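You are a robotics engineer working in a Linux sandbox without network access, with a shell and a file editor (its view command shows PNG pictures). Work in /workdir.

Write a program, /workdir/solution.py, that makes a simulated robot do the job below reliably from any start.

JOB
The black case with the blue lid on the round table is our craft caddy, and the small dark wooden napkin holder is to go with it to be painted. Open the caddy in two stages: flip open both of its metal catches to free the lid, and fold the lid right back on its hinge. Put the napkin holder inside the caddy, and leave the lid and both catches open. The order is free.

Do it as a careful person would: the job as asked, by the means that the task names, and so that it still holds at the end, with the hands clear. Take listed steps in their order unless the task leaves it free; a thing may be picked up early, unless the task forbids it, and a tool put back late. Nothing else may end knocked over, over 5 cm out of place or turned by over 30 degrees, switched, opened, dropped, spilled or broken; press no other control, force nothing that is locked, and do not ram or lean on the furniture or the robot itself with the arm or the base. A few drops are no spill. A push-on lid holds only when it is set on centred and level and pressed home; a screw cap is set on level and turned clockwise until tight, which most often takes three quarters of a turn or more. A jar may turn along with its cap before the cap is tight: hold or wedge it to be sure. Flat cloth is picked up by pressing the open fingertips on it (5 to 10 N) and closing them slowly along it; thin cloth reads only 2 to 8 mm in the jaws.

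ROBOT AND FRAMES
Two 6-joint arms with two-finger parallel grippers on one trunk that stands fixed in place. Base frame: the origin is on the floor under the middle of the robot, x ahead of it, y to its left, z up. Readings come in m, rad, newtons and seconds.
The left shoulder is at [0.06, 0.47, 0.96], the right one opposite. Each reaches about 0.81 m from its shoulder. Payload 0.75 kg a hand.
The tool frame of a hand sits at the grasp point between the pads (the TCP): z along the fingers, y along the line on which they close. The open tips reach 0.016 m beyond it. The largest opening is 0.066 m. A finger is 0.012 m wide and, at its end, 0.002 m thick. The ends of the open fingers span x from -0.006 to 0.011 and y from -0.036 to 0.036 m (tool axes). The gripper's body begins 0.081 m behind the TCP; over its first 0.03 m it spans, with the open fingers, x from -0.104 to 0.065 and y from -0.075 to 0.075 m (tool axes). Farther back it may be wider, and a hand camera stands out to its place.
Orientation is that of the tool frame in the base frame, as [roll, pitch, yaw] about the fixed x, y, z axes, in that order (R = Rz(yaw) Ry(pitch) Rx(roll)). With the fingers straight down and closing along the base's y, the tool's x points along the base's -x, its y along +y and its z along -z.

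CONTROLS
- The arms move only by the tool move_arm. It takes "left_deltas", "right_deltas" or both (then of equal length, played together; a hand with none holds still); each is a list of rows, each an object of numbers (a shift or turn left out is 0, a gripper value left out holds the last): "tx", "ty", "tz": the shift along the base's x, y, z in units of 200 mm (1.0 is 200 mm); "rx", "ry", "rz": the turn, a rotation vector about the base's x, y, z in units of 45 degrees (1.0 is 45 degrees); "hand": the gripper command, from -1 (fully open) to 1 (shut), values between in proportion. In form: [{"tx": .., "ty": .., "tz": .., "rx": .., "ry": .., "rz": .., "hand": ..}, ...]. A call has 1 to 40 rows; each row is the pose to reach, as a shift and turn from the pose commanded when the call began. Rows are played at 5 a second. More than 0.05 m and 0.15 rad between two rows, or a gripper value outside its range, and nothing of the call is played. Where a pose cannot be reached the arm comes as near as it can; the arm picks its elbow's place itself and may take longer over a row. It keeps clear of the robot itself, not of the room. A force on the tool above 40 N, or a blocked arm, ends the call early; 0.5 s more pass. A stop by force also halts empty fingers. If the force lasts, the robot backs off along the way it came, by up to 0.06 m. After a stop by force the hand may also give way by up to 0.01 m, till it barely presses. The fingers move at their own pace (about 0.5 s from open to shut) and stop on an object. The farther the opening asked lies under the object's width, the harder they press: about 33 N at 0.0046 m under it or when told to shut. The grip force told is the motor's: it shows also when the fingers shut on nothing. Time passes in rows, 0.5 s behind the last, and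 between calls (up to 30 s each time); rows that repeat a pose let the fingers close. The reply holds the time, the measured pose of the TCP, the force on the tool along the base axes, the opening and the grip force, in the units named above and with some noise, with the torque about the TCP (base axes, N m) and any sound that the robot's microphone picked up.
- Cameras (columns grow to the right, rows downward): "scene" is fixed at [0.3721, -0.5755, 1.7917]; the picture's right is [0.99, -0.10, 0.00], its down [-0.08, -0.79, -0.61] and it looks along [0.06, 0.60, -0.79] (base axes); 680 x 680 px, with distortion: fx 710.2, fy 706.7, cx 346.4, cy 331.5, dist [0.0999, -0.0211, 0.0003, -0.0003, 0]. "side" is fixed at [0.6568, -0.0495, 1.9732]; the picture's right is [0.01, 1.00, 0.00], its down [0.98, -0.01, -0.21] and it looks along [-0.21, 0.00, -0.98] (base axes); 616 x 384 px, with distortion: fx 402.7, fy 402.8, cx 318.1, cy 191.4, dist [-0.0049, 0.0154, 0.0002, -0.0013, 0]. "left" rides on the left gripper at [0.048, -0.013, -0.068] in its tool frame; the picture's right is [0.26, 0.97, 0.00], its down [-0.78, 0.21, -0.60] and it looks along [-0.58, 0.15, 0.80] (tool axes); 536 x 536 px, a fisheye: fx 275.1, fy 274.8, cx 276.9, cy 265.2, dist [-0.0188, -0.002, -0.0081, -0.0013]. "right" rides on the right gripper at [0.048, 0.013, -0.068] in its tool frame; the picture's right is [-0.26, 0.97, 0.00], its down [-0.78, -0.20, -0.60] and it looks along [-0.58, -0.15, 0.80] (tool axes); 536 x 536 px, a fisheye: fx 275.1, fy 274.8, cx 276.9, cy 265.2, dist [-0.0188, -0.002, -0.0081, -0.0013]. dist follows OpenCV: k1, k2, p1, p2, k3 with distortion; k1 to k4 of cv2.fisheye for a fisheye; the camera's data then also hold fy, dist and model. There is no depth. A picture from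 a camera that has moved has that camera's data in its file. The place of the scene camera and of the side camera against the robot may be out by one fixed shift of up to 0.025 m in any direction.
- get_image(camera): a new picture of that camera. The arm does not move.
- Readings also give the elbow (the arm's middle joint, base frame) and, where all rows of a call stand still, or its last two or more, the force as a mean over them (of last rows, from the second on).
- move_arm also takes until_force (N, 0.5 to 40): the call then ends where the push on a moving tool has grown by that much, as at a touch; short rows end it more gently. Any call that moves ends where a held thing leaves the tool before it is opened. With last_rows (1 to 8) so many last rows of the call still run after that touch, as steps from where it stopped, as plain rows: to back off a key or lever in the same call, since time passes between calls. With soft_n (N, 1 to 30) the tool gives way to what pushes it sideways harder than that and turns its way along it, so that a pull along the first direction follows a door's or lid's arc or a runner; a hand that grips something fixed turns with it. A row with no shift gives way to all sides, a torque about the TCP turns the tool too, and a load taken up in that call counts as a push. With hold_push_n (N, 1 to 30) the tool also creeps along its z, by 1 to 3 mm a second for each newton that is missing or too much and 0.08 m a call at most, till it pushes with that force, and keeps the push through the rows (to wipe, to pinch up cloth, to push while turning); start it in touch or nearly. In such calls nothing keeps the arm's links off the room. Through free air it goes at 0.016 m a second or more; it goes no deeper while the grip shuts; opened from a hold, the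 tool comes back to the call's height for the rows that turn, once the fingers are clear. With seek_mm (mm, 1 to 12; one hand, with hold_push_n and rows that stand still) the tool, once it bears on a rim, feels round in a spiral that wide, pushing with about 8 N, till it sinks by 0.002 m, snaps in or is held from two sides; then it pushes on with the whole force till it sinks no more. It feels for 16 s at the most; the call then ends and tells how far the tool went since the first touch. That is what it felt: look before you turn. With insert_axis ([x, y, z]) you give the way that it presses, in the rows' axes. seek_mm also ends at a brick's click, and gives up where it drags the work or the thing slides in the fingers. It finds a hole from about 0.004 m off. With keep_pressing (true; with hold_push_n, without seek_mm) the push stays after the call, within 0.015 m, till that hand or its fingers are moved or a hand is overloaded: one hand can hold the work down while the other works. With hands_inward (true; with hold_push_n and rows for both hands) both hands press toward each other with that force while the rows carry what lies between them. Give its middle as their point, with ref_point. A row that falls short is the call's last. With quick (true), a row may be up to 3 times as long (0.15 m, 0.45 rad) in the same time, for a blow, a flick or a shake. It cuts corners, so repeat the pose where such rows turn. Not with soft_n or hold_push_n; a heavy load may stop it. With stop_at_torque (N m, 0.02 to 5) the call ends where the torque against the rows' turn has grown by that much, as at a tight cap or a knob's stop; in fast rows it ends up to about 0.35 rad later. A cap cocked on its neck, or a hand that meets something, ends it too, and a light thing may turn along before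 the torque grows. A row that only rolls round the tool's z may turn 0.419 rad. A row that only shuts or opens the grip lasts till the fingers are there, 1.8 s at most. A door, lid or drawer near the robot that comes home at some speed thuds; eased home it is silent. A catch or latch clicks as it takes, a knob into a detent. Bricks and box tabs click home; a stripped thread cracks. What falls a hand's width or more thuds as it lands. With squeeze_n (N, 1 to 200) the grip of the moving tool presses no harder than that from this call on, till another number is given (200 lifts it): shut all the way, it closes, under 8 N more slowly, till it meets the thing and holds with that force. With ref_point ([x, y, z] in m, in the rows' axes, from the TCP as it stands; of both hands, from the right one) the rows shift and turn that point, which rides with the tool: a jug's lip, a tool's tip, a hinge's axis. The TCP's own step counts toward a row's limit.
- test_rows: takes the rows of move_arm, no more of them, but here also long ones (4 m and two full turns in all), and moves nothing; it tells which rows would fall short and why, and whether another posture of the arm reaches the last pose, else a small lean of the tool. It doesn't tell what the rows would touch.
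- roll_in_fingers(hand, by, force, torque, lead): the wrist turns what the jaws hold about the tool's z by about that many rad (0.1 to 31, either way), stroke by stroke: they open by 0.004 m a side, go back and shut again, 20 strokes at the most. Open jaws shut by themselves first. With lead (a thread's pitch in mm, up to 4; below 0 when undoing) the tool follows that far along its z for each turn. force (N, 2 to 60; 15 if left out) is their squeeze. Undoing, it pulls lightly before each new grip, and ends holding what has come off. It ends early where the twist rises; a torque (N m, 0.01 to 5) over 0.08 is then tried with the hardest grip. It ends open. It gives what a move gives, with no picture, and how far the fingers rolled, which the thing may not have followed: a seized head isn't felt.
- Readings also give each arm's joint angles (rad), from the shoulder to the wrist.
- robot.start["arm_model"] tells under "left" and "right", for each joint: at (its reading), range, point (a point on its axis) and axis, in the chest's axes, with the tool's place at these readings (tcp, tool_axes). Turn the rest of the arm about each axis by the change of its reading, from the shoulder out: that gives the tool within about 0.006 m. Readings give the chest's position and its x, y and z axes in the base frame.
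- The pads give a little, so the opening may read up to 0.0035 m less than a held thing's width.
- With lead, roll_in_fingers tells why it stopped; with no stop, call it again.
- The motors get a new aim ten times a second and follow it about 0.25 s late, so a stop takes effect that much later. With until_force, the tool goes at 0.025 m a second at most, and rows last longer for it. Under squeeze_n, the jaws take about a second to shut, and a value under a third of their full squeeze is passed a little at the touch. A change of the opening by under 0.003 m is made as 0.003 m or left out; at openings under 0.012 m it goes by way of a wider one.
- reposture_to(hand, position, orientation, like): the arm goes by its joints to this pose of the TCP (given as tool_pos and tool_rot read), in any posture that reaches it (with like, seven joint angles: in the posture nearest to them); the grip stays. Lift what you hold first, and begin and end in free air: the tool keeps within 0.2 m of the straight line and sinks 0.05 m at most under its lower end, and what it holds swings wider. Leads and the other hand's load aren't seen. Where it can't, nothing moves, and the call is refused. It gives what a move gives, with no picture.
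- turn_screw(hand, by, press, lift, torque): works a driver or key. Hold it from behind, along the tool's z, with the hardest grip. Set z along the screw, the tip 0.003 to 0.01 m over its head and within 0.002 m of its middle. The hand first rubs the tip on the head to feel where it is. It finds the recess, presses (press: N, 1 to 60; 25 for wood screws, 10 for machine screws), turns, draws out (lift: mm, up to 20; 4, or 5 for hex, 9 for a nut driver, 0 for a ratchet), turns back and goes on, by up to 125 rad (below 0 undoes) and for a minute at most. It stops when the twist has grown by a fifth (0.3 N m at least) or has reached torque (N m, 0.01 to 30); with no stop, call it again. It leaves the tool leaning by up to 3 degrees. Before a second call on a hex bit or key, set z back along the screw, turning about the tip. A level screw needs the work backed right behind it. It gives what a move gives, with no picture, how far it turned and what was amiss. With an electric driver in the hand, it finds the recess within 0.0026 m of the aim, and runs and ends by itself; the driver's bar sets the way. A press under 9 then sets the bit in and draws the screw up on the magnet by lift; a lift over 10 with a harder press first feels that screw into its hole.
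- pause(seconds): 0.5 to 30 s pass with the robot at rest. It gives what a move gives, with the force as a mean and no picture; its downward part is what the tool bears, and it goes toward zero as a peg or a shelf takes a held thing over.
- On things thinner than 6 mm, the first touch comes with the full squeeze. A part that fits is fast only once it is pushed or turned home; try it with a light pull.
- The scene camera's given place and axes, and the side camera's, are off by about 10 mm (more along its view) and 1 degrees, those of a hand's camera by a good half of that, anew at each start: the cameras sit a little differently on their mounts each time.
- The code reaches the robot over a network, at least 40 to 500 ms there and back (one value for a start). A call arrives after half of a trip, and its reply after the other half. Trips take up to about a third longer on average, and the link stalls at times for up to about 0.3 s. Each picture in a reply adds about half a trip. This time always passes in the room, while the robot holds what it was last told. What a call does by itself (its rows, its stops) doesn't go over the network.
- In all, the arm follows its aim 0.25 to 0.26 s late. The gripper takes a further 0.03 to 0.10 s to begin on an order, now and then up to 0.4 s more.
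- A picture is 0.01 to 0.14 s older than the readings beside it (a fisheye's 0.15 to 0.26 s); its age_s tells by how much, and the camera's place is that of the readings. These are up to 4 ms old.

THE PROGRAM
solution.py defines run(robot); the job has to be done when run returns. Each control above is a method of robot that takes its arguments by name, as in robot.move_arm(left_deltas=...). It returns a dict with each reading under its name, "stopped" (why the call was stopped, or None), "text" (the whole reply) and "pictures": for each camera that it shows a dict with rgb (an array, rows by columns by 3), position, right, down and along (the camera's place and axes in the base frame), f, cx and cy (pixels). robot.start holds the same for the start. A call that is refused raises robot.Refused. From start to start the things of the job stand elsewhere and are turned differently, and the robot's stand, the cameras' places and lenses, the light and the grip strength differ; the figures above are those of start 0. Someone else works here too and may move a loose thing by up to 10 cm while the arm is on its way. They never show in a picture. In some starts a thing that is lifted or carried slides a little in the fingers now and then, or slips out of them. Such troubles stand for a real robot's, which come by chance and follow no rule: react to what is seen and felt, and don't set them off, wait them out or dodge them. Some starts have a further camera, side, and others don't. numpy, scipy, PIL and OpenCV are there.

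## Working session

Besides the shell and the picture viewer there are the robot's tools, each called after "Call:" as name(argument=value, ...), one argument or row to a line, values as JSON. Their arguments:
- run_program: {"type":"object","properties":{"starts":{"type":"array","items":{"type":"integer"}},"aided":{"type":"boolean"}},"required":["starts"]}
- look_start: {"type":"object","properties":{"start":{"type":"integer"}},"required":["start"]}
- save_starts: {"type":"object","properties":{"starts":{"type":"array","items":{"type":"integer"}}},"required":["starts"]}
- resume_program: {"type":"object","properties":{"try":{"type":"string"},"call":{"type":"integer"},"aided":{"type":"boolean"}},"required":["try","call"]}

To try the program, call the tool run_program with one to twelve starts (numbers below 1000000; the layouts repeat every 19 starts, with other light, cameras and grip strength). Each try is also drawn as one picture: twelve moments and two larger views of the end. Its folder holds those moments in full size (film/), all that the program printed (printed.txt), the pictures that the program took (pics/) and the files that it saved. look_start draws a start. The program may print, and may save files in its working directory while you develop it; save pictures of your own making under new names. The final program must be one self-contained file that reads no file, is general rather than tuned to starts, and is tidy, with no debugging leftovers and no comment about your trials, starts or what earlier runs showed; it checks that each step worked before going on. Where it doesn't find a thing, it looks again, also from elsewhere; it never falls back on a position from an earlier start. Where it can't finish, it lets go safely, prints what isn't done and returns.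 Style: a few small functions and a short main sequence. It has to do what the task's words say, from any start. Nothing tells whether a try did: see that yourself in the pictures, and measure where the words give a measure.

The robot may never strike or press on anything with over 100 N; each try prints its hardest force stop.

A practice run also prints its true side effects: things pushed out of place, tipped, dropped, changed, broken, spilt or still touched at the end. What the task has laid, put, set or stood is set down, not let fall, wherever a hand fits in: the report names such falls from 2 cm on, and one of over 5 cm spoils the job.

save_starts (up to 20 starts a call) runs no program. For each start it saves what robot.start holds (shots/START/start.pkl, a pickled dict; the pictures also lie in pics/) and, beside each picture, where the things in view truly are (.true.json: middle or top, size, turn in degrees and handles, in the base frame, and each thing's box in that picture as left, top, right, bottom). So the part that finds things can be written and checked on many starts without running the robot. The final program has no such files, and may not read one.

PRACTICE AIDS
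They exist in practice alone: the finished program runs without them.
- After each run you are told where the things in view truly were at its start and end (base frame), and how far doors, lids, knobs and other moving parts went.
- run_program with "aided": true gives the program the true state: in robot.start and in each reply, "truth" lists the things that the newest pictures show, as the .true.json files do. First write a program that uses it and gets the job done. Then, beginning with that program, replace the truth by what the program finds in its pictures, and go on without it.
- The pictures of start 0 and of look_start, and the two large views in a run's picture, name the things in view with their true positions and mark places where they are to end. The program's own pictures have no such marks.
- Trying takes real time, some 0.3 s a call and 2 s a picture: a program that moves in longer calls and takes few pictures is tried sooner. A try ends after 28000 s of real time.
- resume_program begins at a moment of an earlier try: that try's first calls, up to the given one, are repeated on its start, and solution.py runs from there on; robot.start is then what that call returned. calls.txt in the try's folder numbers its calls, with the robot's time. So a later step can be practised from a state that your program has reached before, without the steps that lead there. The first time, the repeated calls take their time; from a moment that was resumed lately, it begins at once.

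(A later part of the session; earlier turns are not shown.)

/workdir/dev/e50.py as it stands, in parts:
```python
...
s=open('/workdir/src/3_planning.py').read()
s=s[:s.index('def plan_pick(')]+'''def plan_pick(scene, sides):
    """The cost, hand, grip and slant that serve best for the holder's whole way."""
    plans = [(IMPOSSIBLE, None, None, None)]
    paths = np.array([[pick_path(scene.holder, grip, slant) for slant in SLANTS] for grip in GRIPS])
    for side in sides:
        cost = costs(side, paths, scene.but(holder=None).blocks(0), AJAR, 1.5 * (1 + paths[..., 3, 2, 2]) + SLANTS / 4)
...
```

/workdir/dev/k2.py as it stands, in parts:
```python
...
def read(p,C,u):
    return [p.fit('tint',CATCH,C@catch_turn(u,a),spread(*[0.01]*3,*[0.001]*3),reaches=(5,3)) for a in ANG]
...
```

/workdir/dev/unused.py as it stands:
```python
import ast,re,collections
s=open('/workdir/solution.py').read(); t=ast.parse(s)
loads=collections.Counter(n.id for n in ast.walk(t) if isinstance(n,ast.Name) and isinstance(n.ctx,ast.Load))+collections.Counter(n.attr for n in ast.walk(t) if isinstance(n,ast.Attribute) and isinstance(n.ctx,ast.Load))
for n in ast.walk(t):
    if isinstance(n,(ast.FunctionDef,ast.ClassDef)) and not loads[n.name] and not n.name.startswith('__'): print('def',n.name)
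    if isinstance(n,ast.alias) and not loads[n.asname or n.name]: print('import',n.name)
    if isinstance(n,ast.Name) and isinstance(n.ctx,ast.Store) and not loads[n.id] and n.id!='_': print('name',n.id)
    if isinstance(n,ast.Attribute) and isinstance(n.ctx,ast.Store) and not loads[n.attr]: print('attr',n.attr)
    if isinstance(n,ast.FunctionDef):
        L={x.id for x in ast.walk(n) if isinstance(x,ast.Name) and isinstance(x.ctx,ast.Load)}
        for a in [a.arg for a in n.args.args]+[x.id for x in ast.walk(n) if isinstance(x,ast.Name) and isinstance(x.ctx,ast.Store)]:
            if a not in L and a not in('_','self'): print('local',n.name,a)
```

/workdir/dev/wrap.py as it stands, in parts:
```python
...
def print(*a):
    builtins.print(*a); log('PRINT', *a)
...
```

```bash
cd /workdir; grep -E "eye|pressed" runs/076_start596/log.txt | head -12 | cut -c1-90; python - <<'EOF'
import re,glob,numpy as np
A=[]
for f in sorted(glob.glob('runs/*/log.txt')):
    if f<'runs/043': continue
    t=open(f).read()
    if 'survey' not in t: continue
    seq=[];side=None;what=None
    for l in t.split('\n'):
        m=re.match(r'  plan (.*) (left|right) cost',l)
        if m: what,side=m[1],m[2][0]
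        m=re.match(r'  pressed (\d+) above (-?[\d.]+)',l)
        if m and int(m[1])!=5: seq.append((side,int(m[1]),float(m[2])))
    A+=[s[2] for s in seq if s[1]>10]
    if any(abs(s[2]+0.5)>3.5 for s in seq if s[1]>10): print(f[5:-8],' '.join(f'{a}{b}:{c}' for a,b,c in seq[:9]), len(re.findall('Setback: (a catch|the .* blocked)',t)))
print(len(A),np.percentile(A,[1,5,25,50,75,95,99]))
EOF
```

```text
  eye left [-4.5  7.6 -0.8] m0.72
  eye right [-1.4  3.4 -2.5] m0.69
  eye right [ 1.3  4.5 -9. ] m0.84
  eye right [ 0.9  4.6 -8.9] m0.84
  pressed 4 above 4.6 tip[ 22   0 187] F[-19  -6   0];
  eye right [ 1.   4.4 -9. ] m0.84
  pressed 16 above 6.8 tip[-121  -74  189] F[ 6  2 25];
  pressed 16 above 5.9 tip[104 -78 187] F[ 1  0 25];
  pressed 4 above 9.1 tip[ -3   0 190] F[ 3  3 22];
  pressed 4 above 7.6 tip[ 24  -3 190] F[-4  0 12];
  pressed 4 above 8.0 tip[ 25  -2 190] F[-19  -4   3];
  pressed 4 above 7.9 tip[ 23  -3 190] F[-17  -4   1];
072_start578 r4:5.0 r16:0.4 r23:19.5 5
076_start596 r4:4.6 r16:6.8 r16:5.9 r4:9.1 r4:7.6 r4:8.0 r4:7.9 r4:7.8 r4:7.7 2
161 [-2.02 -1.5  -0.9  -0.4  -0.1   0.5   6.26]
```

```bash
cd /workdir && cmp solution.py final_075.py && echo same && python dev/unused.py && wc -l solution.py && diff -r src src_075 && echo src_same; ls runs | tail -20
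```

```text
same
def run
1795 solution.py
src_same
072_start584
072_start587
072_start588
072_start79
072_start80
073_start584
074_start584
075_start592
075_start593
075_start594
075_start595
075_start596
075_start597
075_start598
075_start599
075_start600
075_start601
075_start602
075_start603
076_start596
```

Call:
run_program(
  starts=[604,605,606,607,608,609,610],
)

```text
start 604: the program ran to its end; ended at 359 s after 153 calls; force stops 0; side effects: none; picture: runs/077_start604/film.png
truly, at the start (base frame, m): left catch of the tool box middle [0.52, -0.121, 0.987], turned to -0.0 degrees (shut 0.0, open 95.0); right catch of the tool box middle [0.533, -0.345, 0.987], turned to -0.0 degrees (shut 0.0, open 95.0); tool box lid middle [0.637, -0.226, 0.997], turned to -0.0 degrees (shut 0.0, open 105.0); napkin holder middle [0.423, 0.143, 0.867], turned 110.0 degrees; tool box middle [0.638, -0.226, 0.891], turned -87.0 degrees; blue reel of thread middle [0.5, -0.564, 0.85], turned 90.0 degrees; table window left curtain middle [0.603, 0.716, 1.288], slid to 0.0 (shut 0.0, open 0.2)
truly, at the end (base frame, m): left catch of the tool box middle [0.446, -0.127, 0.93], turned to 95.0 degrees (shut 0.0, open 95.0); right catch of the tool box middle [0.46, -0.351, 0.93], turned to 95.0 degrees (shut 0.0, open 95.0); tool box lid middle [0.791, -0.217, 1.047], turned to 105.0 degrees (shut 0.0, open 105.0); napkin holder middle [0.639, -0.224, 0.871], turned 63.0 degrees; tool box middle [0.617, -0.228, 0.891], turned -86.0 degrees
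truly, parts that move: left catch of the tool box turns from 0 (shut) to 95 (open) degrees: -0 at the start, -0 to 95 on the way, 95 at the end; right catch of the tool box turns from 0 (shut) to 95 (open) degrees: -0 at the start, -0 to 95 on the way, 95 at the end; tool box lid turns from 0 (shut) to 105 (open) degrees: -0 at the start, -0 to 105 on the way, 105 at the end; table window left curtain slides from 0 (shut) to 200 (open) mm: 0 at the start, 0 to 0 on the way, 0 at the end
Setback: a catch stays shut.

start 605: the program ran to its end; ended at 394 s after 163 calls; force stops 0; side effects: none; picture: runs/077_start605/film.png
truly, at the start (base frame, m): left catch of the tool box middle [0.601, -0.047, 0.987], turned to -0.0 degrees (shut 0.0, open 95.0); right catch of the tool box middle [0.378, -0.056, 0.987], turned to -0.0 degrees (shut 0.0, open 95.0); tool box lid middle [0.494, -0.162, 0.997], turned to -0.0 degrees (shut 0.0, open 105.0); napkin holder middle [0.548, 0.33, 0.867], turned 4.0 degrees; tool box middle [0.494, -0.163, 0.891], turned -178.0 degrees; blue reel of thread middle [0.5, -0.415, 0.85], turned 90.0 degrees
truly, at the end (base frame, m): left catch of the tool box middle [0.603, -0.003, 0.93], turned to 95.0 degrees (shut 0.0, open 95.0); right catch of the tool box middle [0.379, -0.01, 0.93], turned to 95.0 degrees (shut 0.0, open 95.0); tool box lid middle [0.501, -0.345, 1.047], turned to 105.0 degrees (shut 0.0, open 105.0); napkin holder middle [0.498, -0.191, 0.871], turned -178.0 degrees; tool box middle [0.496, -0.171, 0.891], turned -178.0 degrees
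truly, parts that move: left catch of the tool box turns from 0 (shut) to 95 (open) degrees: -0 at the start, -0 to 95 on the way, 95 at the end; right catch of the tool box turns from 0 (shut) to 95 (open) degrees: -0 at the start, -0 to 95 on the way, 95 at the end; tool box lid turns from 0 (shut) to 105 (open) degrees: -0 at the start, -0 to 105 on the way, 105 at the end
Setback: the napkin holder is not where it was.

start 606: the program ran to its end; ended at 324 s after 147 calls; force stops 0; side effects: none; picture: runs/077_start606/film.png
truly, at the start (base frame, m): left catch of the tool box middle [0.684, 0.144, 0.987], turned to -0.0 degrees (shut 0.0, open 95.0); right catch of the tool box middle [0.462, 0.111, 0.987], turned to -0.0 degrees (shut 0.0, open 95.0); tool box lid middle [0.589, 0.018, 0.997], turned to -0.0 degrees (shut 0.0, open 105.0); napkin holder middle [0.491, 0.253, 0.867], turned 178.0 degrees; tool box middle [0.589, 0.017, 0.891], turned -172.0 degrees; blue reel of thread middle [0.5, -0.429, 0.85], turned 90.0 degrees; table window left curtain middle [0.603, 0.716, 1.288], slid to 0.0 (shut 0.0, open 0.2)
truly, at the end (base frame, m): left catch of the tool box middle [0.703, 0.18, 0.93], turned to 95.0 degrees (shut 0.0, open 95.0); right catch of the tool box middle [0.479, 0.183, 0.93], turned to 95.0 degrees (shut 0.0, open 95.0); tool box lid middle [0.587, -0.157, 1.047], turned to 105.0 degrees (shut 0.0, open 105.0); napkin holder middle [0.523, -0.003, 0.871], turned 180.0 degrees; tool box middle [0.589, 0.017, 0.891], turned 179.0 degrees; table window left curtain middle [0.603, 0.716, 1.288], slid to 0.0 (shut 0.0, open 0.2)
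truly, parts that move: left catch of the tool box turns from 0 (shut) to 95 (open) degrees: -0 at the start, -0 to 95 on the way, 95 at the end; right catch of the tool box turns from 0 (shut) to 95 (open) degrees: -0 at the start, -0 to 95 on the way, 95 at the end; tool box lid turns from 0 (shut) to 105 (open) degrees: -0 at the start, -0 to 105 on the way, 105 at the end; table window left curtain slides from 0 (shut) to 200 (open) mm: 0 at the start, 0 to 0 on the way, 0 at the end

start 607: the program ran to its end; ended at 376 s after 165 calls; force stops 0; side effects: none; picture: runs/077_start607/film.png
truly, at the start (base frame, m): left catch of the tool box middle [0.621, 0.055, 0.987], turned to -0.0 degrees (shut 0.0, open 95.0); right catch of the tool box middle [0.454, -0.095, 0.987], turned to -0.0 degrees (shut 0.0, open 95.0); tool box lid middle [0.611, -0.102, 0.997], turned to -0.0 degrees (shut 0.0, open 105.0); napkin holder middle [0.475, 0.3, 0.867], turned 103.0 degrees; tool box middle [0.612, -0.103, 0.891], turned -138.0 degrees; blue reel of thread middle [0.5, -0.429, 0.85], turned 90.0 degrees
truly, at the end (base frame, m): left catch of the tool box middle [0.606, 0.086, 0.93], turned to 95.0 degrees (shut 0.0, open 95.0); right catch of the tool box middle [0.41, -0.022, 0.93], turned to 95.0 degrees (shut 0.0, open 95.0); tool box lid middle [0.67, -0.266, 1.047], turned to 105.0 degrees (shut 0.0, open 105.0); napkin holder middle [0.611, -0.096, 0.871], turned 44.0 degrees; tool box middle [0.587, -0.112, 0.891], turned -151.0 degrees
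truly, parts that move: left catch of the tool box turns from 0 (shut) to 95 (open) degrees: -0 at the start, -0 to 95 on the way, 95 at the end; right catch of the tool box turns from 0 (shut) to 95 (open) degrees: -0 at the start, -0 to 95 on the way, 95 at the end; tool box lid turns from 0 (shut) to 105 (open) degrees: -0 at the start, -0 to 105 on the way, 105 at the end
Setback: a catch stays shut.
Setback: the napkin holder has slid in the fingers.

start 608: the program ran to its end; ended at 261 s after 123 calls; force stops 0; side effects: none; picture: runs/077_start608/film.png
truly, at the start (base frame, m): left catch of the tool box middle [0.378, -0.231, 0.987], turned to -0.0 degrees (shut 0.0, open 95.0); right catch of the tool box middle [0.594, -0.289, 0.987], turned to -0.0 degrees (shut 0.0, open 95.0); tool box lid middle [0.515, -0.153, 0.997], turned to -0.0 degrees (shut 0.0, open 105.0); napkin holder middle [0.511, 0.102, 0.867], turned -57.0 degrees; tool box middle [0.515, -0.152, 0.891], turned -15.0 degrees; blue reel of thread middle [0.5, -0.522, 0.85], turned 90.0 degrees
truly, at the end (base frame, m): left catch of the tool box middle [0.372, -0.265, 0.93], turned to 95.0 degrees (shut 0.0, open 95.0); right catch of the tool box middle [0.587, -0.329, 0.93], turned to 95.0 degrees (shut 0.0, open 95.0); tool box lid middle [0.576, 0.028, 1.047], turned to 105.0 degrees (shut 0.0, open 105.0); napkin holder middle [0.599, -0.16, 0.871], turned 178.0 degrees; tool box middle [0.526, -0.139, 0.891], turned -17.0 degrees
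truly, parts that move: left catch of the tool box turns from 0 (shut) to 95 (open) degrees: -0 at the start, -0 to 95 on the way, 95 at the end; right catch of the tool box turns from 0 (shut) to 95 (open) degrees: -0 at the start, -0 to 95 on the way, 95 at the end; tool box lid turns from 0 (shut) to 105 (open) degrees: -0 at the start, -0 to 105 on the way, 105 at the end

start 609: the program ran to its end; ended at 379 s after 150 calls; force stops 0; side effects: none; picture: runs/077_start609/film.png
truly, at the start (base frame, m): left catch of the tool box middle [0.399, -0.153, 0.987], turned to -0.0 degrees (shut 0.0, open 95.0); right catch of the tool box middle [0.62, -0.189, 0.987], turned to -0.0 degrees (shut 0.0, open 95.0); tool box lid middle [0.527, -0.062, 0.997], turned to -0.0 degrees (shut 0.0, open 105.0); napkin holder middle [0.563, 0.248, 0.867], turned -100.0 degrees; tool box middle [0.527, -0.061, 0.891], turned -9.0 degrees
truly, at the end (base frame, m): left catch of the tool box middle [0.367, -0.212, 0.93], turned to 95.0 degrees (shut 0.0, open 95.0); right catch of the tool box middle [0.588, -0.248, 0.93], turned to 95.0 degrees (shut 0.0, open 95.0); tool box lid middle [0.533, 0.105, 1.047], turned to 105.0 degrees (shut 0.0, open 105.0); napkin holder middle [0.48, -0.063, 0.871], turned -24.0 degrees; tool box middle [0.505, -0.068, 0.891], turned -9.0 degrees
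truly, parts that move: left catch of the tool box turns from 0 (shut) to 95 (open) degrees: -0 at the start, -0 to 95 on the way, 95 at the end; right catch of the tool box turns from 0 (shut) to 95 (open) degrees: -0 at the start, -0 to 95 on the way, 95 at the end; tool box lid turns from 0 (shut) to 105 (open) degrees: -0 at the start, -0 to 105 on the way, 105 at the end
Setback: a catch stays shut.

start 610: the program ran to its end; ended at 411 s after 168 calls; force stops 0; side effects: none; picture: runs/077_start610/film.png
truly, at the start (base frame, m): left catch of the tool box middle [0.562, 0.134, 0.987], turned to -0.0 degrees (shut 0.0, open 95.0); right catch of the tool box middle [0.352, 0.055, 0.987], turned to -0.0 degrees (shut 0.0, open 95.0); tool box lid middle [0.496, -0.009, 0.997], turned to -0.0 degrees (shut 0.0, open 105.0); napkin holder middle [0.516, 0.269, 0.867], turned -104.0 degrees; tool box middle [0.496, -0.01, 0.891], turned -159.0 degrees; blue reel of thread middle [0.5, -0.378, 0.85], turned 90.0 degrees
truly, at the end (base frame, m): left catch of the tool box middle [0.518, 0.192, 0.93], turned to 95.0 degrees (shut 0.0, open 95.0); right catch of the tool box middle [0.31, 0.11, 0.93], turned to 95.0 degrees (shut 0.0, open 95.0); tool box lid middle [0.539, -0.164, 1.047], turned to 105.0 degrees (shut 0.0, open 105.0); napkin holder middle [0.489, -0.014, 0.871], turned -7.0 degrees; tool box middle [0.475, -0.002, 0.891], turned -158.0 degrees
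truly, parts that move: left catch of the tool box turns from 0 (shut) to 95 (open) degrees: -0 at the start, -0 to 95 on the way, 95 at the end; right catch of the tool box turns from 0 (shut) to 95 (open) degrees: -0 at the start, -0 to 95 on the way, 95 at the end; tool box lid turns from 0 (shut) to 105 (open) degrees: -0 at the start, -0 to 105 on the way, 105 at the end
Setback: a catch stays shut.
```

View /workdir/runs/077_start607/film.png

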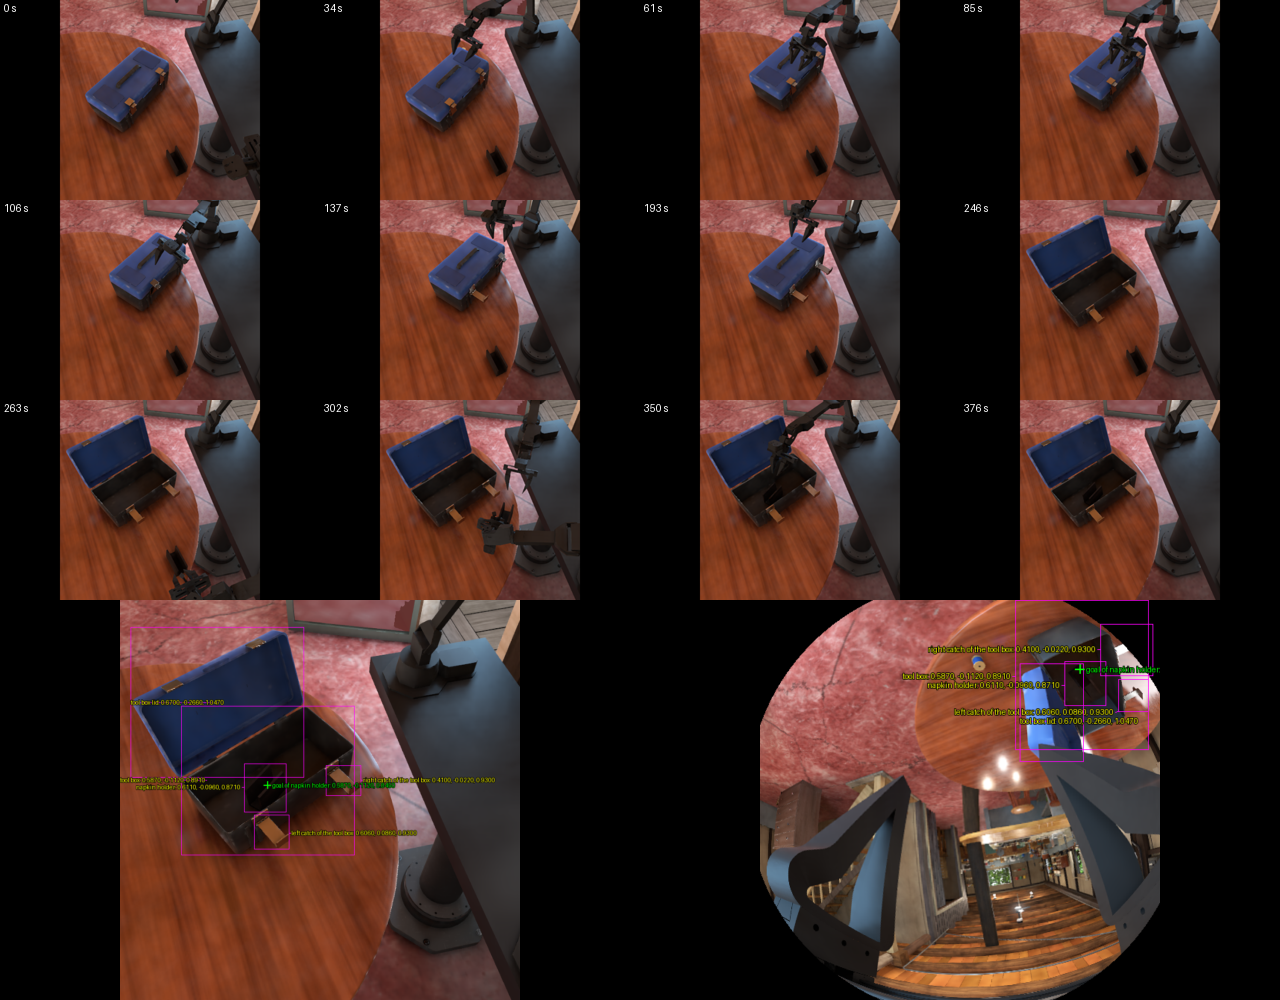

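View /workdir/runs/077_start605/film.png

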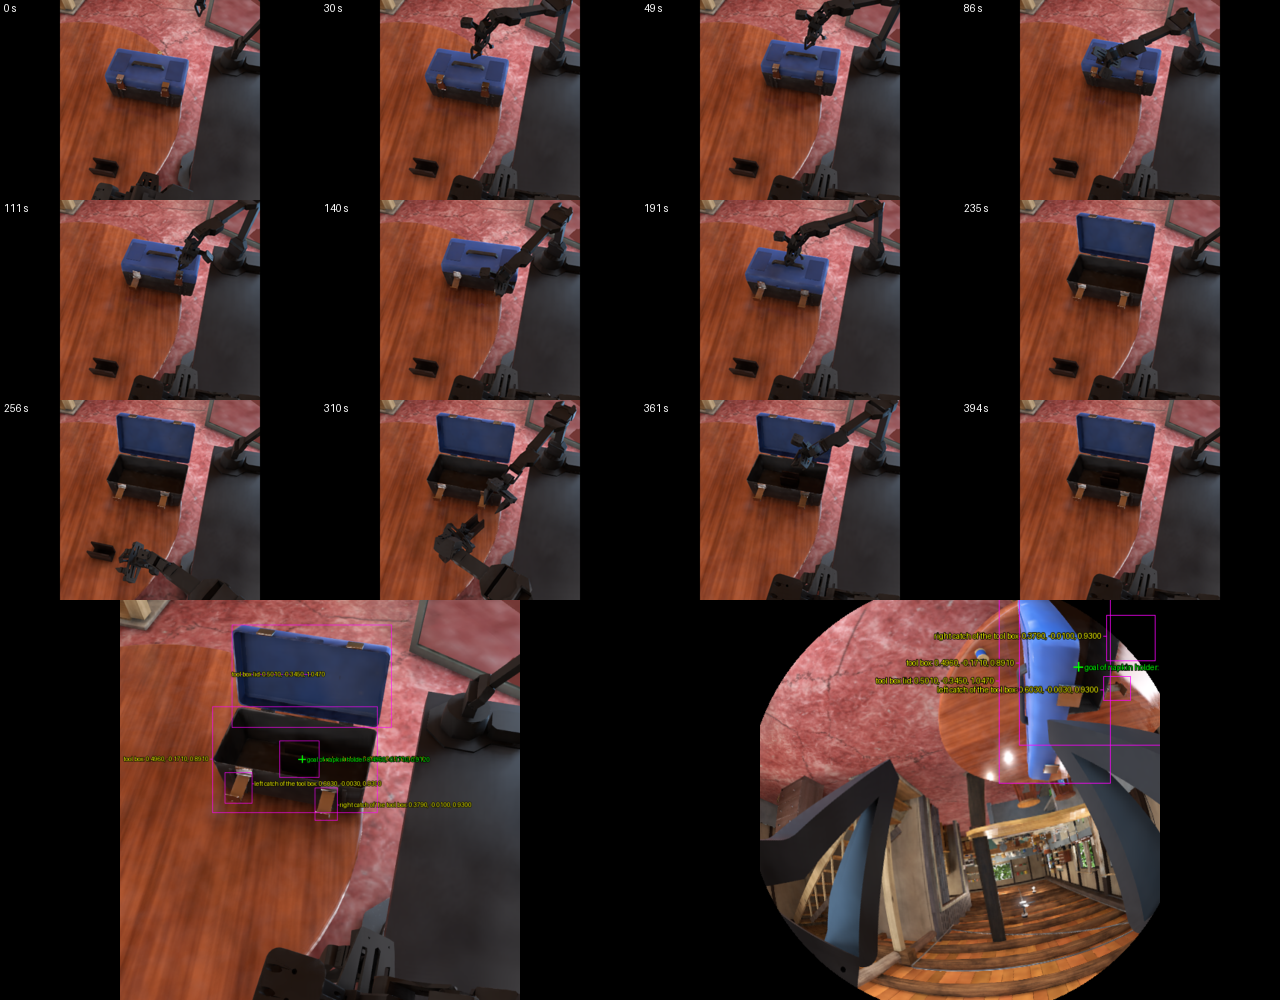

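```bash
cd /workdir && wc -l src/*.py && cat src/5_job.py
```

```text
   97 src/1_geometry.py
  307 src/2_models.py
  559 src/3_planning.py
  207 src/4_arm.py
  625 src/5_job.py
 1795 total


# ---------------------------------------------------------------- what is known of the table

LOOKOUTS = list(grid([0.52], (0.28, 0.05, -0.4), [TABLE]))


class Table(Scene):
    """The things on the table as they were last seen, and the arms that work on them."""

    def __init__(self, robot):
        super().__init__()
        self.robot = robot
        self.arms = {side: Arm(robot, side) for side in SHOULDER}
        self.cameras, self.touched = {}, False
        self.picked_at, self.at_work, self.attempt = None, None, 0

    def carrier(self):
        return next((arm for arm in self.arms.values() if arm.load is not None), None)

    def free_sides(self):
        return [side for side, arm in self.arms.items() if arm.load is None]

    def catches_far_first(self):
        return sorted(CATCHES, key=lambda u: -apply(self.caddy, u * U)[0])

    def park(self, side):
        arm, goal = self.arms[side], links(side, PARKED)[1]
        if apart(arm.tool(), goal)[0] > 0.05:
            arm.travel(goal, self.blocks(), WIDE if arm.load is None else None)

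    def withdraw(self):
        for side in SHOULDER:
            self.park(side)

    def bring(self, side, goal, opening=None, height=0.04):
        """Get the other arm out of the way and bring this one to the goal."""
        self.park(OTHER[side])
        self.arms[side].travel(goal, self.blocks(height), opening)
        return self.arms[side]

    def overlook(self, point, sides=()):
        """Bring the empty hand that does it most easily to where it looks down on the point."""
        plans = [plan_view(self, side, self.arms[side].eye, point) for side in sides or self.free_sides()]
        plan = feasible(min(plans, key=lambda p: p.cost), "a good place to look from")
        return self.bring(plan.side, plan.path[0], WIDE)

    def fixed_picture(self, name):
        picture = Picture(self.robot.get_image(camera=name)["pictures"][name])
        picture.pose = self.cameras.get(name, picture.pose)
        return picture

    def views(self, points=()):
        """Pictures from the fixed cameras, then of the points from a hand; each with how far off things may seem."""
        for name in self.cameras:
            yield self.fixed_picture(name), ON_TABLE
        for point in points:
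            yield self.overlook(point).picture(), SEEN_FROM_HAND

    def survey(self):
        """Find the caddy, and set the fixed cameras right by it and by a hand's view of it."""
        fixed = sorted(set(self.robot.start["pictures"]) - set(SHOULDER))
        pictures = {name: self.fixed_picture(name) for name in fixed}
        seen = {name: T for name in pictures for T, match in [find_caddy(pictures[name])] if match > 0.5}
        self.caddy = level(next(iter(seen.values())) if seen else self.look_round())
        arm = self.overlook(apply(self.caddy, LID_TOP * UP))
        self.register(arm, 0.056, spread(0, 0, 0.015, 0.03, 0.03, 0))
        error = arm.offset * [1, 1, 0]
        arm.offset = arm.offset - error
        self.caddy = self.home = shift(-error) @ self.caddy
        self.cameras = {name: self.caddy @ inv(T) @ pictures[name].pose
                        for name, T in seen.items() if apart(T, self.caddy)[1] < 15}
        for name, picture in pictures.items():
            picture.pose = self.cameras.get(name, picture.pose)
        pictures.update({side: Picture(self.robot.start["pictures"][side]) for side in SHOULDER})
        self.clutter = [p for picture in pictures.values() for p in find_clutter(self.behind_caddy(picture))]

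    def look_round(self):
        for y in (-0.2, 0.1):
            T, match = find_caddy(self.overlook(np.array([0.55, y, TABLE + LID_TOP])).picture())
            if match > 0.4:
                return T
        raise Setback("the caddy is not to be seen")

    def register(self, arm, reach=0.016, extra_slack=0, least=0.3):
        """Learn from the hand's view of the caddy where the hand truly is. Returns the picture."""
        picture = arm.picture()
        tool, slack = arm.tool(), arm.slack() + extra_slack
        T = picture.search("blue", self.shape(), self.caddy, slides(reach, 0.008), 8)
        T, match = picture.fit("blue", self.shape(), T, slack, shift(apply(tool, TIP)), shifted=(T - self.caddy)[:3, 3])
        if match < least:
            raise Setback("the hand doesn't see the caddy where it should be")
        arm.correct(self.caddy @ inv(T) @ tool, slack)
        picture.pose = self.caddy @ inv(T) @ picture.pose
        return picture

    def take_bearings(self, arm):
        """Register at the shut caddy; look again and allow for larger errors if it fits badly. Returns the picture."""
        with suppress(Setback):
            return self.register(arm, least=0.65)
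        return self.register(arm, 0.024, spread(*[0.03] * 3, *[0.01] * 3))

    def spot_caddy(self, picture, slack):
        """Where the picture shows the caddy, or None."""
        fits = [picture.fit("blue", self.shape(), self.caddy, slack, reaches=(12, 8, 5, 4, 3))]
        moves = slides(0.152, 0.008, (-12, -6, 0, 6, 12), self.caddy[:3, 3])
        T = picture.search("blue", self.shape(), self.caddy, moves, 5)
        fits += [picture.fit("blue", self.shape(), T, slack, reaches=(12, 8, 5, 4, 3))]
        T, match = max(fits, key=lambda f: f[1])
        return level(T) if match > 0.45 else None

    def glance(self):
        """Where a fixed camera shows the caddy; where it is expected if an arm hides it."""
        return next((T for view in self.views() if (T := self.spot_caddy(*view)) is not None), self.caddy)

    def caddy_rests(self, arm):
        """Whether a fixed camera, or that hand from where it is, sees the caddy level on the table."""
        return (any(self.spot_caddy(*view) is not None for view in self.views())
                or self.spot_caddy(arm.picture(), SEEN_FROM_HAND) is not None)

    def track(self):
        """See where the caddy stands now. Till the robot has touched it, a move gives it a new home."""
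        for picture, slack in self.views([apply(self.caddy, RIM * UP)]):
            T = self.spot_caddy(picture, slack)
            if T is not None:
                if not self.touched and apart(T, self.caddy)[0] > 0.02:
                    self.home = T
                self.caddy = T
                return
        raise Setback("the caddy is not to be seen")

    def approach(self, plan, what):
        """Bring the hand to the start of the plan, and make sure from there of where the caddy is."""
        empty = self.arms[feasible(plan, what).side].load is None
        arm = self.bring(plan.side, plan.path[0], WIDE if empty else None, 0.04 * empty)
        if (apart(self.glance(), self.caddy) > (0.015, 4)).any():
            raise Setback("the caddy has been moved")
        if not empty:
            arm.check_load()
        self.at_work = plan.side
        if self.lid == 0:
            self.take_bearings(arm)
        else:
            with suppress(Setback):
                self.register(arm, 0.024, least=0.55)
        self.touched = True
        return arm

    def read_catch(self, arm, u):
        """See from the hand how much of the lid the hook still covers."""
        angles = (FREED, 12.0, 6.0, 0.0)
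        self.catches[u] = FREED
        picture = self.take_bearings(arm)
        shapes = [caddy_shape({**self.catches, u: a}, 0) for a in angles]
        points = grid(u + np.linspace(-0.012, 0.012, 7), np.linspace(-0.135, -0.078, 39), (0.15, 0.165, 0.183))
        self.catches[u] = angles[picture.votes(self.caddy, shapes, points).argmax()]

    def read_lid(self):
        angles = (0.0, 55.0, 65.0, 75.0, 85.0, LID_OPEN)
        on_lid = grid(np.linspace(-0.18, 0.18, 19), np.linspace(-0.09, 0.09, 10), [0.15])
        points = apply(lid_turn(angles), on_lid).reshape(-1, 3)
        views = self.views(() if self.cameras else [apply(self.caddy, RIM * UP)])
        shapes = [caddy_shape(self.catches, a) for a in angles]
        self.lid = angles[sum(picture.votes(self.caddy, shapes, points) for picture, _ in views).argmax()]

    def behind_caddy(self, picture):
        """The picture, with the caddy noted as something that hides part of it."""
        picture.cover = picture.cover + placed(inv(picture.pose) @ self.caddy, self.shape(), IGNORED)
        return picture

    def find_holder(self):
        """See where the holder is now. Once a hand has had it, it may lie anywhere, and on any of its sides."""
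        for T in chain(self.standing_holders() if self.picked_at is None else (), self.lying_holders()):
            self.holder = T
            return
        raise Setback("the napkin holder is not to be seen")

    def standing_holders(self):
        near = [] if self.holder is None else [self.holder[:3, 3]]
        for picture, slack in self.views(near + LOOKOUTS):
            T, match = find_standing(self.behind_caddy(picture), self.caddy, slack)
            if match > 0.55:
                yield level(T)

    def lying_holders(self):
        for point in self.likely_spots():
            with suppress(Setback):
                picture = self.overlook(point).picture()
                T, match = find_lying(picture if self.in_caddy(point) else self.behind_caddy(picture), point)
                if match > 0.64:
                    yield T

    def likely_spots(self):
        """Points of the ground near which the holder may lie: where it was left, in the caddy, and at dark shapes."""
        if self.holder is not None:
            middle = apply(self.holder, HOLDER_MIDDLE)
            yield np.r_[middle[:2], TABLE + FLOOR * self.in_caddy(middle)]
        if self.picked_at is not None:
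            yield from filter(self.in_caddy, apply(self.caddy, grid((-0.08, 0.08), [0], [FLOOR])))
        self.withdraw()
        for picture, _ in self.views(LOOKOUTS):
            yield from (T[:3, 3] for T, _ in islice(dark_shapes(self.behind_caddy(picture), self.caddy), 1))

    def holder_stowed(self):
        self.find_holder()
        return self.in_caddy(apply(self.holder, HOLDER_MIDDLE))


# ---------------------------------------------------------------- sliding the caddy into reach and back

def take_handle(arm, path):
    """Come down astride the carrying handle till the fingertips touch the lid, and grip it."""
    arm.settle(path[1:2], 0.05)
    arm.press(path[2], 4)
    arm.clasp(PLATE, 0.032, path[1::-1], "the caddy's handle")


def take_edge(opening, arm, path):
    arm.settle(path[1:2], opening)
    arm.move(path[2:3], step=0.006)
    arm.clasp(EMPTY, PLATE, path[1::-1], "the caddy's edge")


def face_wall(arm, path):
    arm.settle(path[1:2], 0, within=0.004)
    arm.move(path[2:3], step=0.008)


def plan_slide(scene, target):
    """The easiest way to slide the caddy: a plan, and the function that takes hold."""
    if scene.lid == 0:
        ways = (plan_haul, take_handle), (plan_tug, partial(take_edge, 0.022))
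    else:
        ways = (plan_shove, face_wall), (plan_draw, partial(take_edge, 0.03))
    return min(((plan(scene, target), take_hold) for plan, take_hold in ways), key=lambda p: p[0].cost)


def slide_caddy(table, target):
    """Slide the caddy to the target; if it is gripped, go on by as much as it lags behind the soft arm."""
    plan, take_hold = plan_slide(table, target)
    arm = table.approach(plan, "the caddy")
    take_hold(arm, plan.path)
    goal = shift(arm.above(plan.path[2]) * UP) @ plan.path[3]
    try:
        arm.move([goal], step=0.008)
        table.caddy = target
        lag = target @ inv(table.glance())
        if arm.width() > EMPTY and (apart(lag @ target, target) < (0.03, 12)).all():
            arm.move([lag @ goal], step=0.004)
    finally:
        if arm.width() > EMPTY:
            arm.grip(arm.width() + 0.028)
    arm.move([arm.tool() @ inv(plan.path[3]) @ plan.path[4]])
    table.track()
    if apart(table.caddy, target)[0] > 0.025:
        raise Setback("the caddy didn't come along")


def places_round(centre, radii, turns=(0,)):
    """Places for the caddy at the centre, and nearer to the robot."""
    ways = [0 * U] + [apply(spin(UP, angle), radius * U) for radius in radii for angle in range(100, 261, 20)]
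    return [shift(way) @ centre @ spin(UP, turn) for turn in turns for way in ways]


def make_reachable(table, cost_in, places):
    """Slide the caddy to one of the places if that makes the coming work much easier."""
    least, choice = cost_in(table, IMPOSSIBLE) - 3, None
    if least < 4:
        return
    for target in places:
        cost = (apart(target, table.home) / (0.03, 10)).sum() + crowding(table, target)
        if cost < least:
            cost += plan_slide(table, target)[0].cost / 2
        if cost < least:
            cost += cost_in(table.but(caddy=target), least - cost)
        if cost < least:
            least, choice = cost, target
    if choice is not None:
        slide_caddy(table, choice)


def return_cost(scene):
    return 5.5 + plan_return(scene.but(lid=LID_OPEN, holder=None))[0] / 2 if scene.astray() else 0


def return_caddy(table):
    table.track()
    for _ in range(2):
        if table.astray():
            slide_caddy(table, plan_return(table.but(holder=None))[1])
    if table.astray():
        raise Setback("the caddy isn't back in its place")


# ---------------------------------------------------------------- the catches

def land(arm, near, on_lid, inward, force):
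    """Press the fingertips on the lid; land them anew if they skid inward."""
    nudge = 0
    for _ in range(3):
        arm.settle([shift(nudge * inward) @ near], 0)
        arm.press(shift(nudge * inward) @ on_lid, force)
        skid = difference(arm.tool(), on_lid)[3:] @ inward
        if skid < 0.0025:
            return
        nudge -= min(skid, 0.003)


def unwedge(arm, caddy, on_lid):
    """Free a fingertip that is wedged at the hook's edge, by taking the hook along round its arc."""
    edge = np.array([0, HOOK_EDGE, LID_TOP])
    arc = apply(spin(U, np.arange(15, 91, 15), PIVOT), [edge])[:, 0] - edge
    arm.move(shift(arc @ caddy[:3, :3].T) @ on_lid, 0, step=0.012)
    arm.move([shift(0.08 * UP) @ arm.tool()])


def leave_hook(table, arm, above, near, on_lid):
    """Lift the hand off the lid. A fingertip is wedged if the jaws have stalled, or if the caddy comes up with it."""
    for attempt in range(3):
        if attempt or 0.016 < arm.width() < 0.0495:
            unwedge(arm, table.caddy, on_lid)
        arm.move([near, above])
        arm.grip(WIDE)
        if table.caddy_rests(arm):
            return
    arm.caught = True
    arm.move([near])
    raise Setback("a fingertip stays wedged at a catch")


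def release_catch(table, u):
    """Press the fingertips on the lid behind the hook and spread them: one holds the caddy, one pushes the hook."""
    plan, inward = plan_release(table, u), table.caddy[:3, 1]
    arm = table.approach(plan, "a catch")
    above, near, on_lid = shift((0, 0.002, -0.002)[table.attempt % 3] * inward) @ plan.path
    land(arm, near, on_lid, inward, min(16 + 7 * table.mishaps[arm.side], 27))
    arm.grip(*np.linspace(0.013, 0.055, 7), sink=0.0005)
    leave_hook(table, arm, above, near, on_lid)
    table.track()
    table.read_catch(arm, u)
    if table.catches[u] < FREE:
        raise Setback("a catch stays shut")


def fold_catch(table, u):
    """Push the freed catch out and down till the fingertip rests on it at its stop."""
    plan = plan_fold(table, u)
    arm = table.approach(plan, "a catch")
    arm.settle(plan.path[1:2], 0, within=0.004)
    arm.move(plan.path[2:-2], step=0.012)
    at_stop = 0.005 < arm.above(plan.path[-3]) < 0.05
    arm.settle([shift(0.03 * UP) @ arm.tool(), plan.path[-1]], within=0.01)
    arm.grip(WIDE)
    table.track()
    if table.lid == 0:
        table.read_catch(arm, u)
    if table.catches[u] < FREE or not at_stop:
        raise Setback("a catch isn't right open")
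    table.catches[u] = CATCH_OPEN


def catch_cost(u, scene, limit):
    """How hard the work that is left on that catch would be, if that is under the limit."""
    cost = 1.5 * plan_release(scene, u).cost if scene.catches[u] < FREE else 0
    return max(cost, 1.5 * plan_fold(scene, u).cost) if cost < limit else cost


def open_catch(table, u):
    table.track()
    make_reachable(table, partial(catch_cost, u), places_round(table.caddy, np.linspace(0.025, 0.25, 10)))
    if table.catches[u] < FREE:
        release_catch(table, u)
    fold_catch(table, u)


# ---------------------------------------------------------------- the lid

def swing_by_fingertips(arm, path):
    arm.settle(path[1:2], 0)
    arm.move(path[2:], step=0.012)


def swing_by_handle(arm, path):
    """Aim higher by as much as the lid holds the soft arm down. Past upright, let it down on the open fingertips."""
    take_handle(arm, path)
    try:
        ajar = shift(0.01 * UP) @ path[3]
        arm.move([ajar], step=0.012)
        arm.move(shift(np.outer((1, 0.7, 0.25, 0, 0), -arm.above(ajar) * UP)) @ path[4:-3], step=0.012)
    finally:
        arm.grip(0.045)
    arm.move(path[-3:], step=0.012)


def plan_lid(scene, sides):
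    """The easier way to swing the lid: a plan, and the function that carries it out."""
    if scene.lid > 0:
        return plan_push(scene, sides), swing_by_fingertips
    ways = (plan_lip(scene, sides), swing_by_fingertips), (plan_handle(scene, sides), swing_by_handle)
    return min(ways, key=lambda p: p[0].cost)


def lid_first_cost(scene, limit):
    cost = plan_lid(scene, scene.free_sides())[0].cost
    if cost < limit and scene.holder is not None:
        cost += plan_pick(scene.but(lid=LID_OPEN), SHOULDER)[0] / 4
    return cost


def holder_first_cost(scene, limit):
    """How hard the rest is if one hand takes the holder out of the lid's way first; and that hand."""
    options = [(IMPOSSIBLE, None)]
    for side in SHOULDER if scene.holder is not None and limit > 4 else ():
        cost = 4 + plan_lid(scene.but(holder=None), [OTHER[side]])[0].cost
        options.append((cost + plan_pick(scene, [side])[0] / 4 if cost < limit else cost, side))
    return min(options, key=lambda o: o[0])


def lid_cost(scene, limit):
    """How hard the rest of the job is with the caddy standing there, if that is under the limit."""
    back = return_cost(scene)
    if back >= limit:
        return back
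    cost = lid_first_cost(scene, limit - back)
    return back + min(cost, holder_first_cost(scene, min(cost, limit - back))[0])


def open_lid(table):
    if table.attempt:
        table.read_lid()
    table.track()
    if table.lid == LID_OPEN:
        return
    if table.carrier() is None:
        table.find_holder()
    if table.lid == 0:
        places = places_round(table.home, [0.026], (0, -14, 14)) + places_round(table.home, (0.06, 0.1))
        make_reachable(table, lid_cost, places)
    late = lid_first_cost(table, IMPOSSIBLE)
    early, side = holder_first_cost(table, late)
    if early < late:
        pick_holder(table, [side])
    plan, swing = plan_lid(table, table.free_sides())
    swing(table.approach(plan, "the lid"), plan.path)
    table.lid = LID_OPEN
    table.park(plan.side)
    table.read_lid()
    table.track()
    if table.lid != LID_OPEN:
        raise Setback("the lid isn't right back")


# ---------------------------------------------------------------- the napkin holder

def take_plate(arm, holder, grip, slant=0):
    """Go in on the holder with that grip and shut the fingers; draw back if they miss."""
    before, halfway, on_plate = pick_path(holder, grip, slant)[1:]
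    arm.settle([before], AJAR, within=0.003)
    arm.move([halfway], step=0.015)
    arm.move([on_plate], 0.022, step=0.006)
    arm.clasp(EMPTY, PLATE, [before], "the napkin holder")
    arm.load = inv(grip)


def sight_holder(table, arm, T, within):
    """The holder's pose as the hand sees it, which has to be near T."""
    seen, match = find_nearby(table.behind_caddy(arm.picture()), HOLDER, T, 0.015)
    if match < 0.5 or apart(seen, T)[0] > within:
        raise Setback("the napkin holder is not where it was")
    return seen


def pick_holder(table, sides):
    """Look at the holder from above and again just before going in, and take it by one of its plates."""
    cost, side, grip, slant = plan_pick(table, sides)
    if cost == IMPOSSIBLE:
        raise Setback("the napkin holder is out of reach")
    arm = table.bring(side, pick_path(table.holder, grip, slant)[0], WIDE, height=0)
    T = sight_holder(table, arm, table.holder, 0.04)
    arm.settle(pick_path(T, grip, slant)[1:2], AJAR, within=0.008)
    take_plate(arm, sight_holder(table, arm, T, 0.025), grip, slant)
    table.holder, table.picked_at = None, table.holder
    arm.move(feasible(plan_lift(table, side, arm.tool(), arm.load), "a way to lift the napkin holder").path, step=0.015)


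def hand_over(table, giver, grip, stand):
    """Hold the holder out at stand, let the other hand look at it and take it with that grip, and draw back."""
    taker, given = table.arms[OTHER[giver.side]], stand @ inv(giver.load)
    table.bring(giver.side, given, height=0).check_load()
    blocks = table.but(holder=stand).blocks(0) + [(given, (-0.105, -0.06, -0.25), (0.065, 0.06, -0.06))]
    taker.travel(stand @ grip @ shift(-0.1 * UP), blocks, WIDE)
    shape = HOLDER + placed(inv(giver.load), finger_shape(giver.width()), IGNORED)
    T, match = find_nearby(taker.picture(), shape, giver.tool() @ giver.load, 0.024)
    if match < 0.65:
        giver.check_load()
    take_plate(taker, T if match > 0.45 else stand, grip)
    giver.load = None
    giver.grip(0.026)
    giver.move([given @ shift(-0.08 * UP)], step=0.02)
    taker.look_at_load()


def landing(tool, load, ground):
    """Poses near tool that bring the holder's lower end down on the ground, and then the other."""
    holder = tool @ load
    ends = apply(holder, [-0.05 * U, 0.05 * U])
    tilt = np.degrees(np.arcsin(holder[2, 0]))
    arc = apply(spin(holder[:3, 1], np.linspace(0, tilt, 4), apply(tool, TIP)), ends[[ends[:, 2].argmin()]])[:, 0]
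    return shift([*arc[-1, :2], ground] - arc) @ tool


def set_down(arm, path, ground, leeway):
    """Lower the holder along the path till it stands on the ground, at most leeway too high; let go and draw back.

    Returns the pose in which it was left."""
    try:
        arm.settle([path[0], shift(0.035 * UP) @ landing(path[2], arm.load, ground)[0]], step=0.02, within=0.004)
        for _ in range(3):
            arc = landing(path[2], arm.load, ground)
            arm.move(arc, step=0.01)
            arm.press(arc[-1], 5)
            arm.look_at_load()
            if apply(arm.tool() @ arm.load, [-0.05 * U, 0.05 * U])[:, 2].max() < ground + leeway:
                break
        else:
            raise Setback("the napkin holder doesn't get down to the ground")
        arm.move([shift(-0.002 * UP) @ arm.tool()])
        stand, arm.load = arm.tool() @ arm.load, None
        arm.grip(0.015, 0.026)
        return stand
    finally:
        arm.move([shift(0.05 * UP) @ arm.tool(), path[0]], step=0.02)


def put_back(table):
    """Stand the holder on the table again if a hand has it."""
    if arm := table.carrier():
        plan = feasible(plan_put_back(table, arm.side, inv(arm.load), table.picked_at), "a free place on the table")
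        table.bring(arm.side, plan.path[0], height=0)
        table.holder = set_down(arm, plan.path, TABLE, 0.015 + 0.005 * table.attempt)


def deliver(table):
    """Take the holder into the caddy, by way of the other hand if need be."""
    arm = table.carrier()
    arm.look_at_load()
    [(cost, grip, stand)] = plan_delivery(table, arm.side, arm.tool() @ arm.load, inv(arm.load)[None], PIVOTS)
    if cost == IMPOSSIBLE:
        put_back(table)
        raise Setback("the napkin holder has to be gripped anew")
    if grip is not None:
        hand_over(table, arm, grip, stand)
    arm = table.carrier()
    plan = plan_place(table, arm.side, inv(arm.load), PIVOTS)
    table.approach(plan, "the inside of the caddy")
    table.holder = set_down(arm, plan.path, TABLE + FLOOR, 0.013 + 0.003 * table.attempt)


def pick_cost(scene, limit):
    """How hard the rest of the job is with the open caddy standing there, if that is under the limit."""
    back = return_cost(scene)
    return back + plan_pick(scene, SHOULDER)[0] / 4 if back < limit else back


def stow_holder(table):
    table.track()
    if table.carrier() is None:
        if table.holder_stowed():
            return
        if plan_pick(table, SHOULDER)[0] > 30:
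            places = [table.caddy @ shift(far * way) for far in (0.025, 0.06, 0.1) for way in (U, -U, V, -V)]
            make_reachable(table, pick_cost, places)
        pick_holder(table, SHOULDER)
    deliver(table)
    if not table.holder_stowed():
        raise Setback("the napkin holder is not in the caddy")


# ---------------------------------------------------------------- the job

def look_over(table):
    table.survey()
    table.find_holder()


def check_catches(table):
    """Fold a catch down once more if the holder stood so close to it that it may have been nudged."""
    table.track()
    for u in CATCHES:
        if distance(apply(table.picked_at, HOLDER_POINTS), [table.catch_block(u)]).min() < 0.04:
            fold_catch(table, u)


def persist(table, attempts, step, *args):
    """Try the step till it works, and tell whether it did."""
    table.mishaps.clear()
    for attempt in range(attempts):
        table.attempt, table.at_work = attempt, None
        try:
            step(table, *args)
            return True
        except (Setback, table.robot.Refused) as setback:
            print(f"Setback: {setback}.")
            table.mishaps[table.at_work] += 1
    return False


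def run(robot):
    table = Table(robot)
    if not persist(table, 3, look_over):
        print("Not done: all of the job, as the caddy and the napkin holder were not both found.")
    elif not all(persist(table, 9, open_catch, u) for u in table.catches_far_first()):
        print("Not done: a catch, the lid and the napkin holder.")
    elif not persist(table, 6, open_lid):
        print("Not done: the lid and the napkin holder.")
    elif not persist(table, 8, stow_holder):
        print("Not done: the napkin holder is not in the caddy.")
    elif not persist(table, 3, check_catches):
        print("Not made sure: that both catches are still right open.")
    if not persist(table, 4, put_back):
        print("Not done: a hand still has the napkin holder, as there is no safe place to let go of it.")
    if table.home is not None and not persist(table, 5, return_caddy):
        print("Not done: the caddy is not back in its place.")
    if not persist(table, 4, Table.withdraw):
        print("Not done: the hands are not clear.")
```

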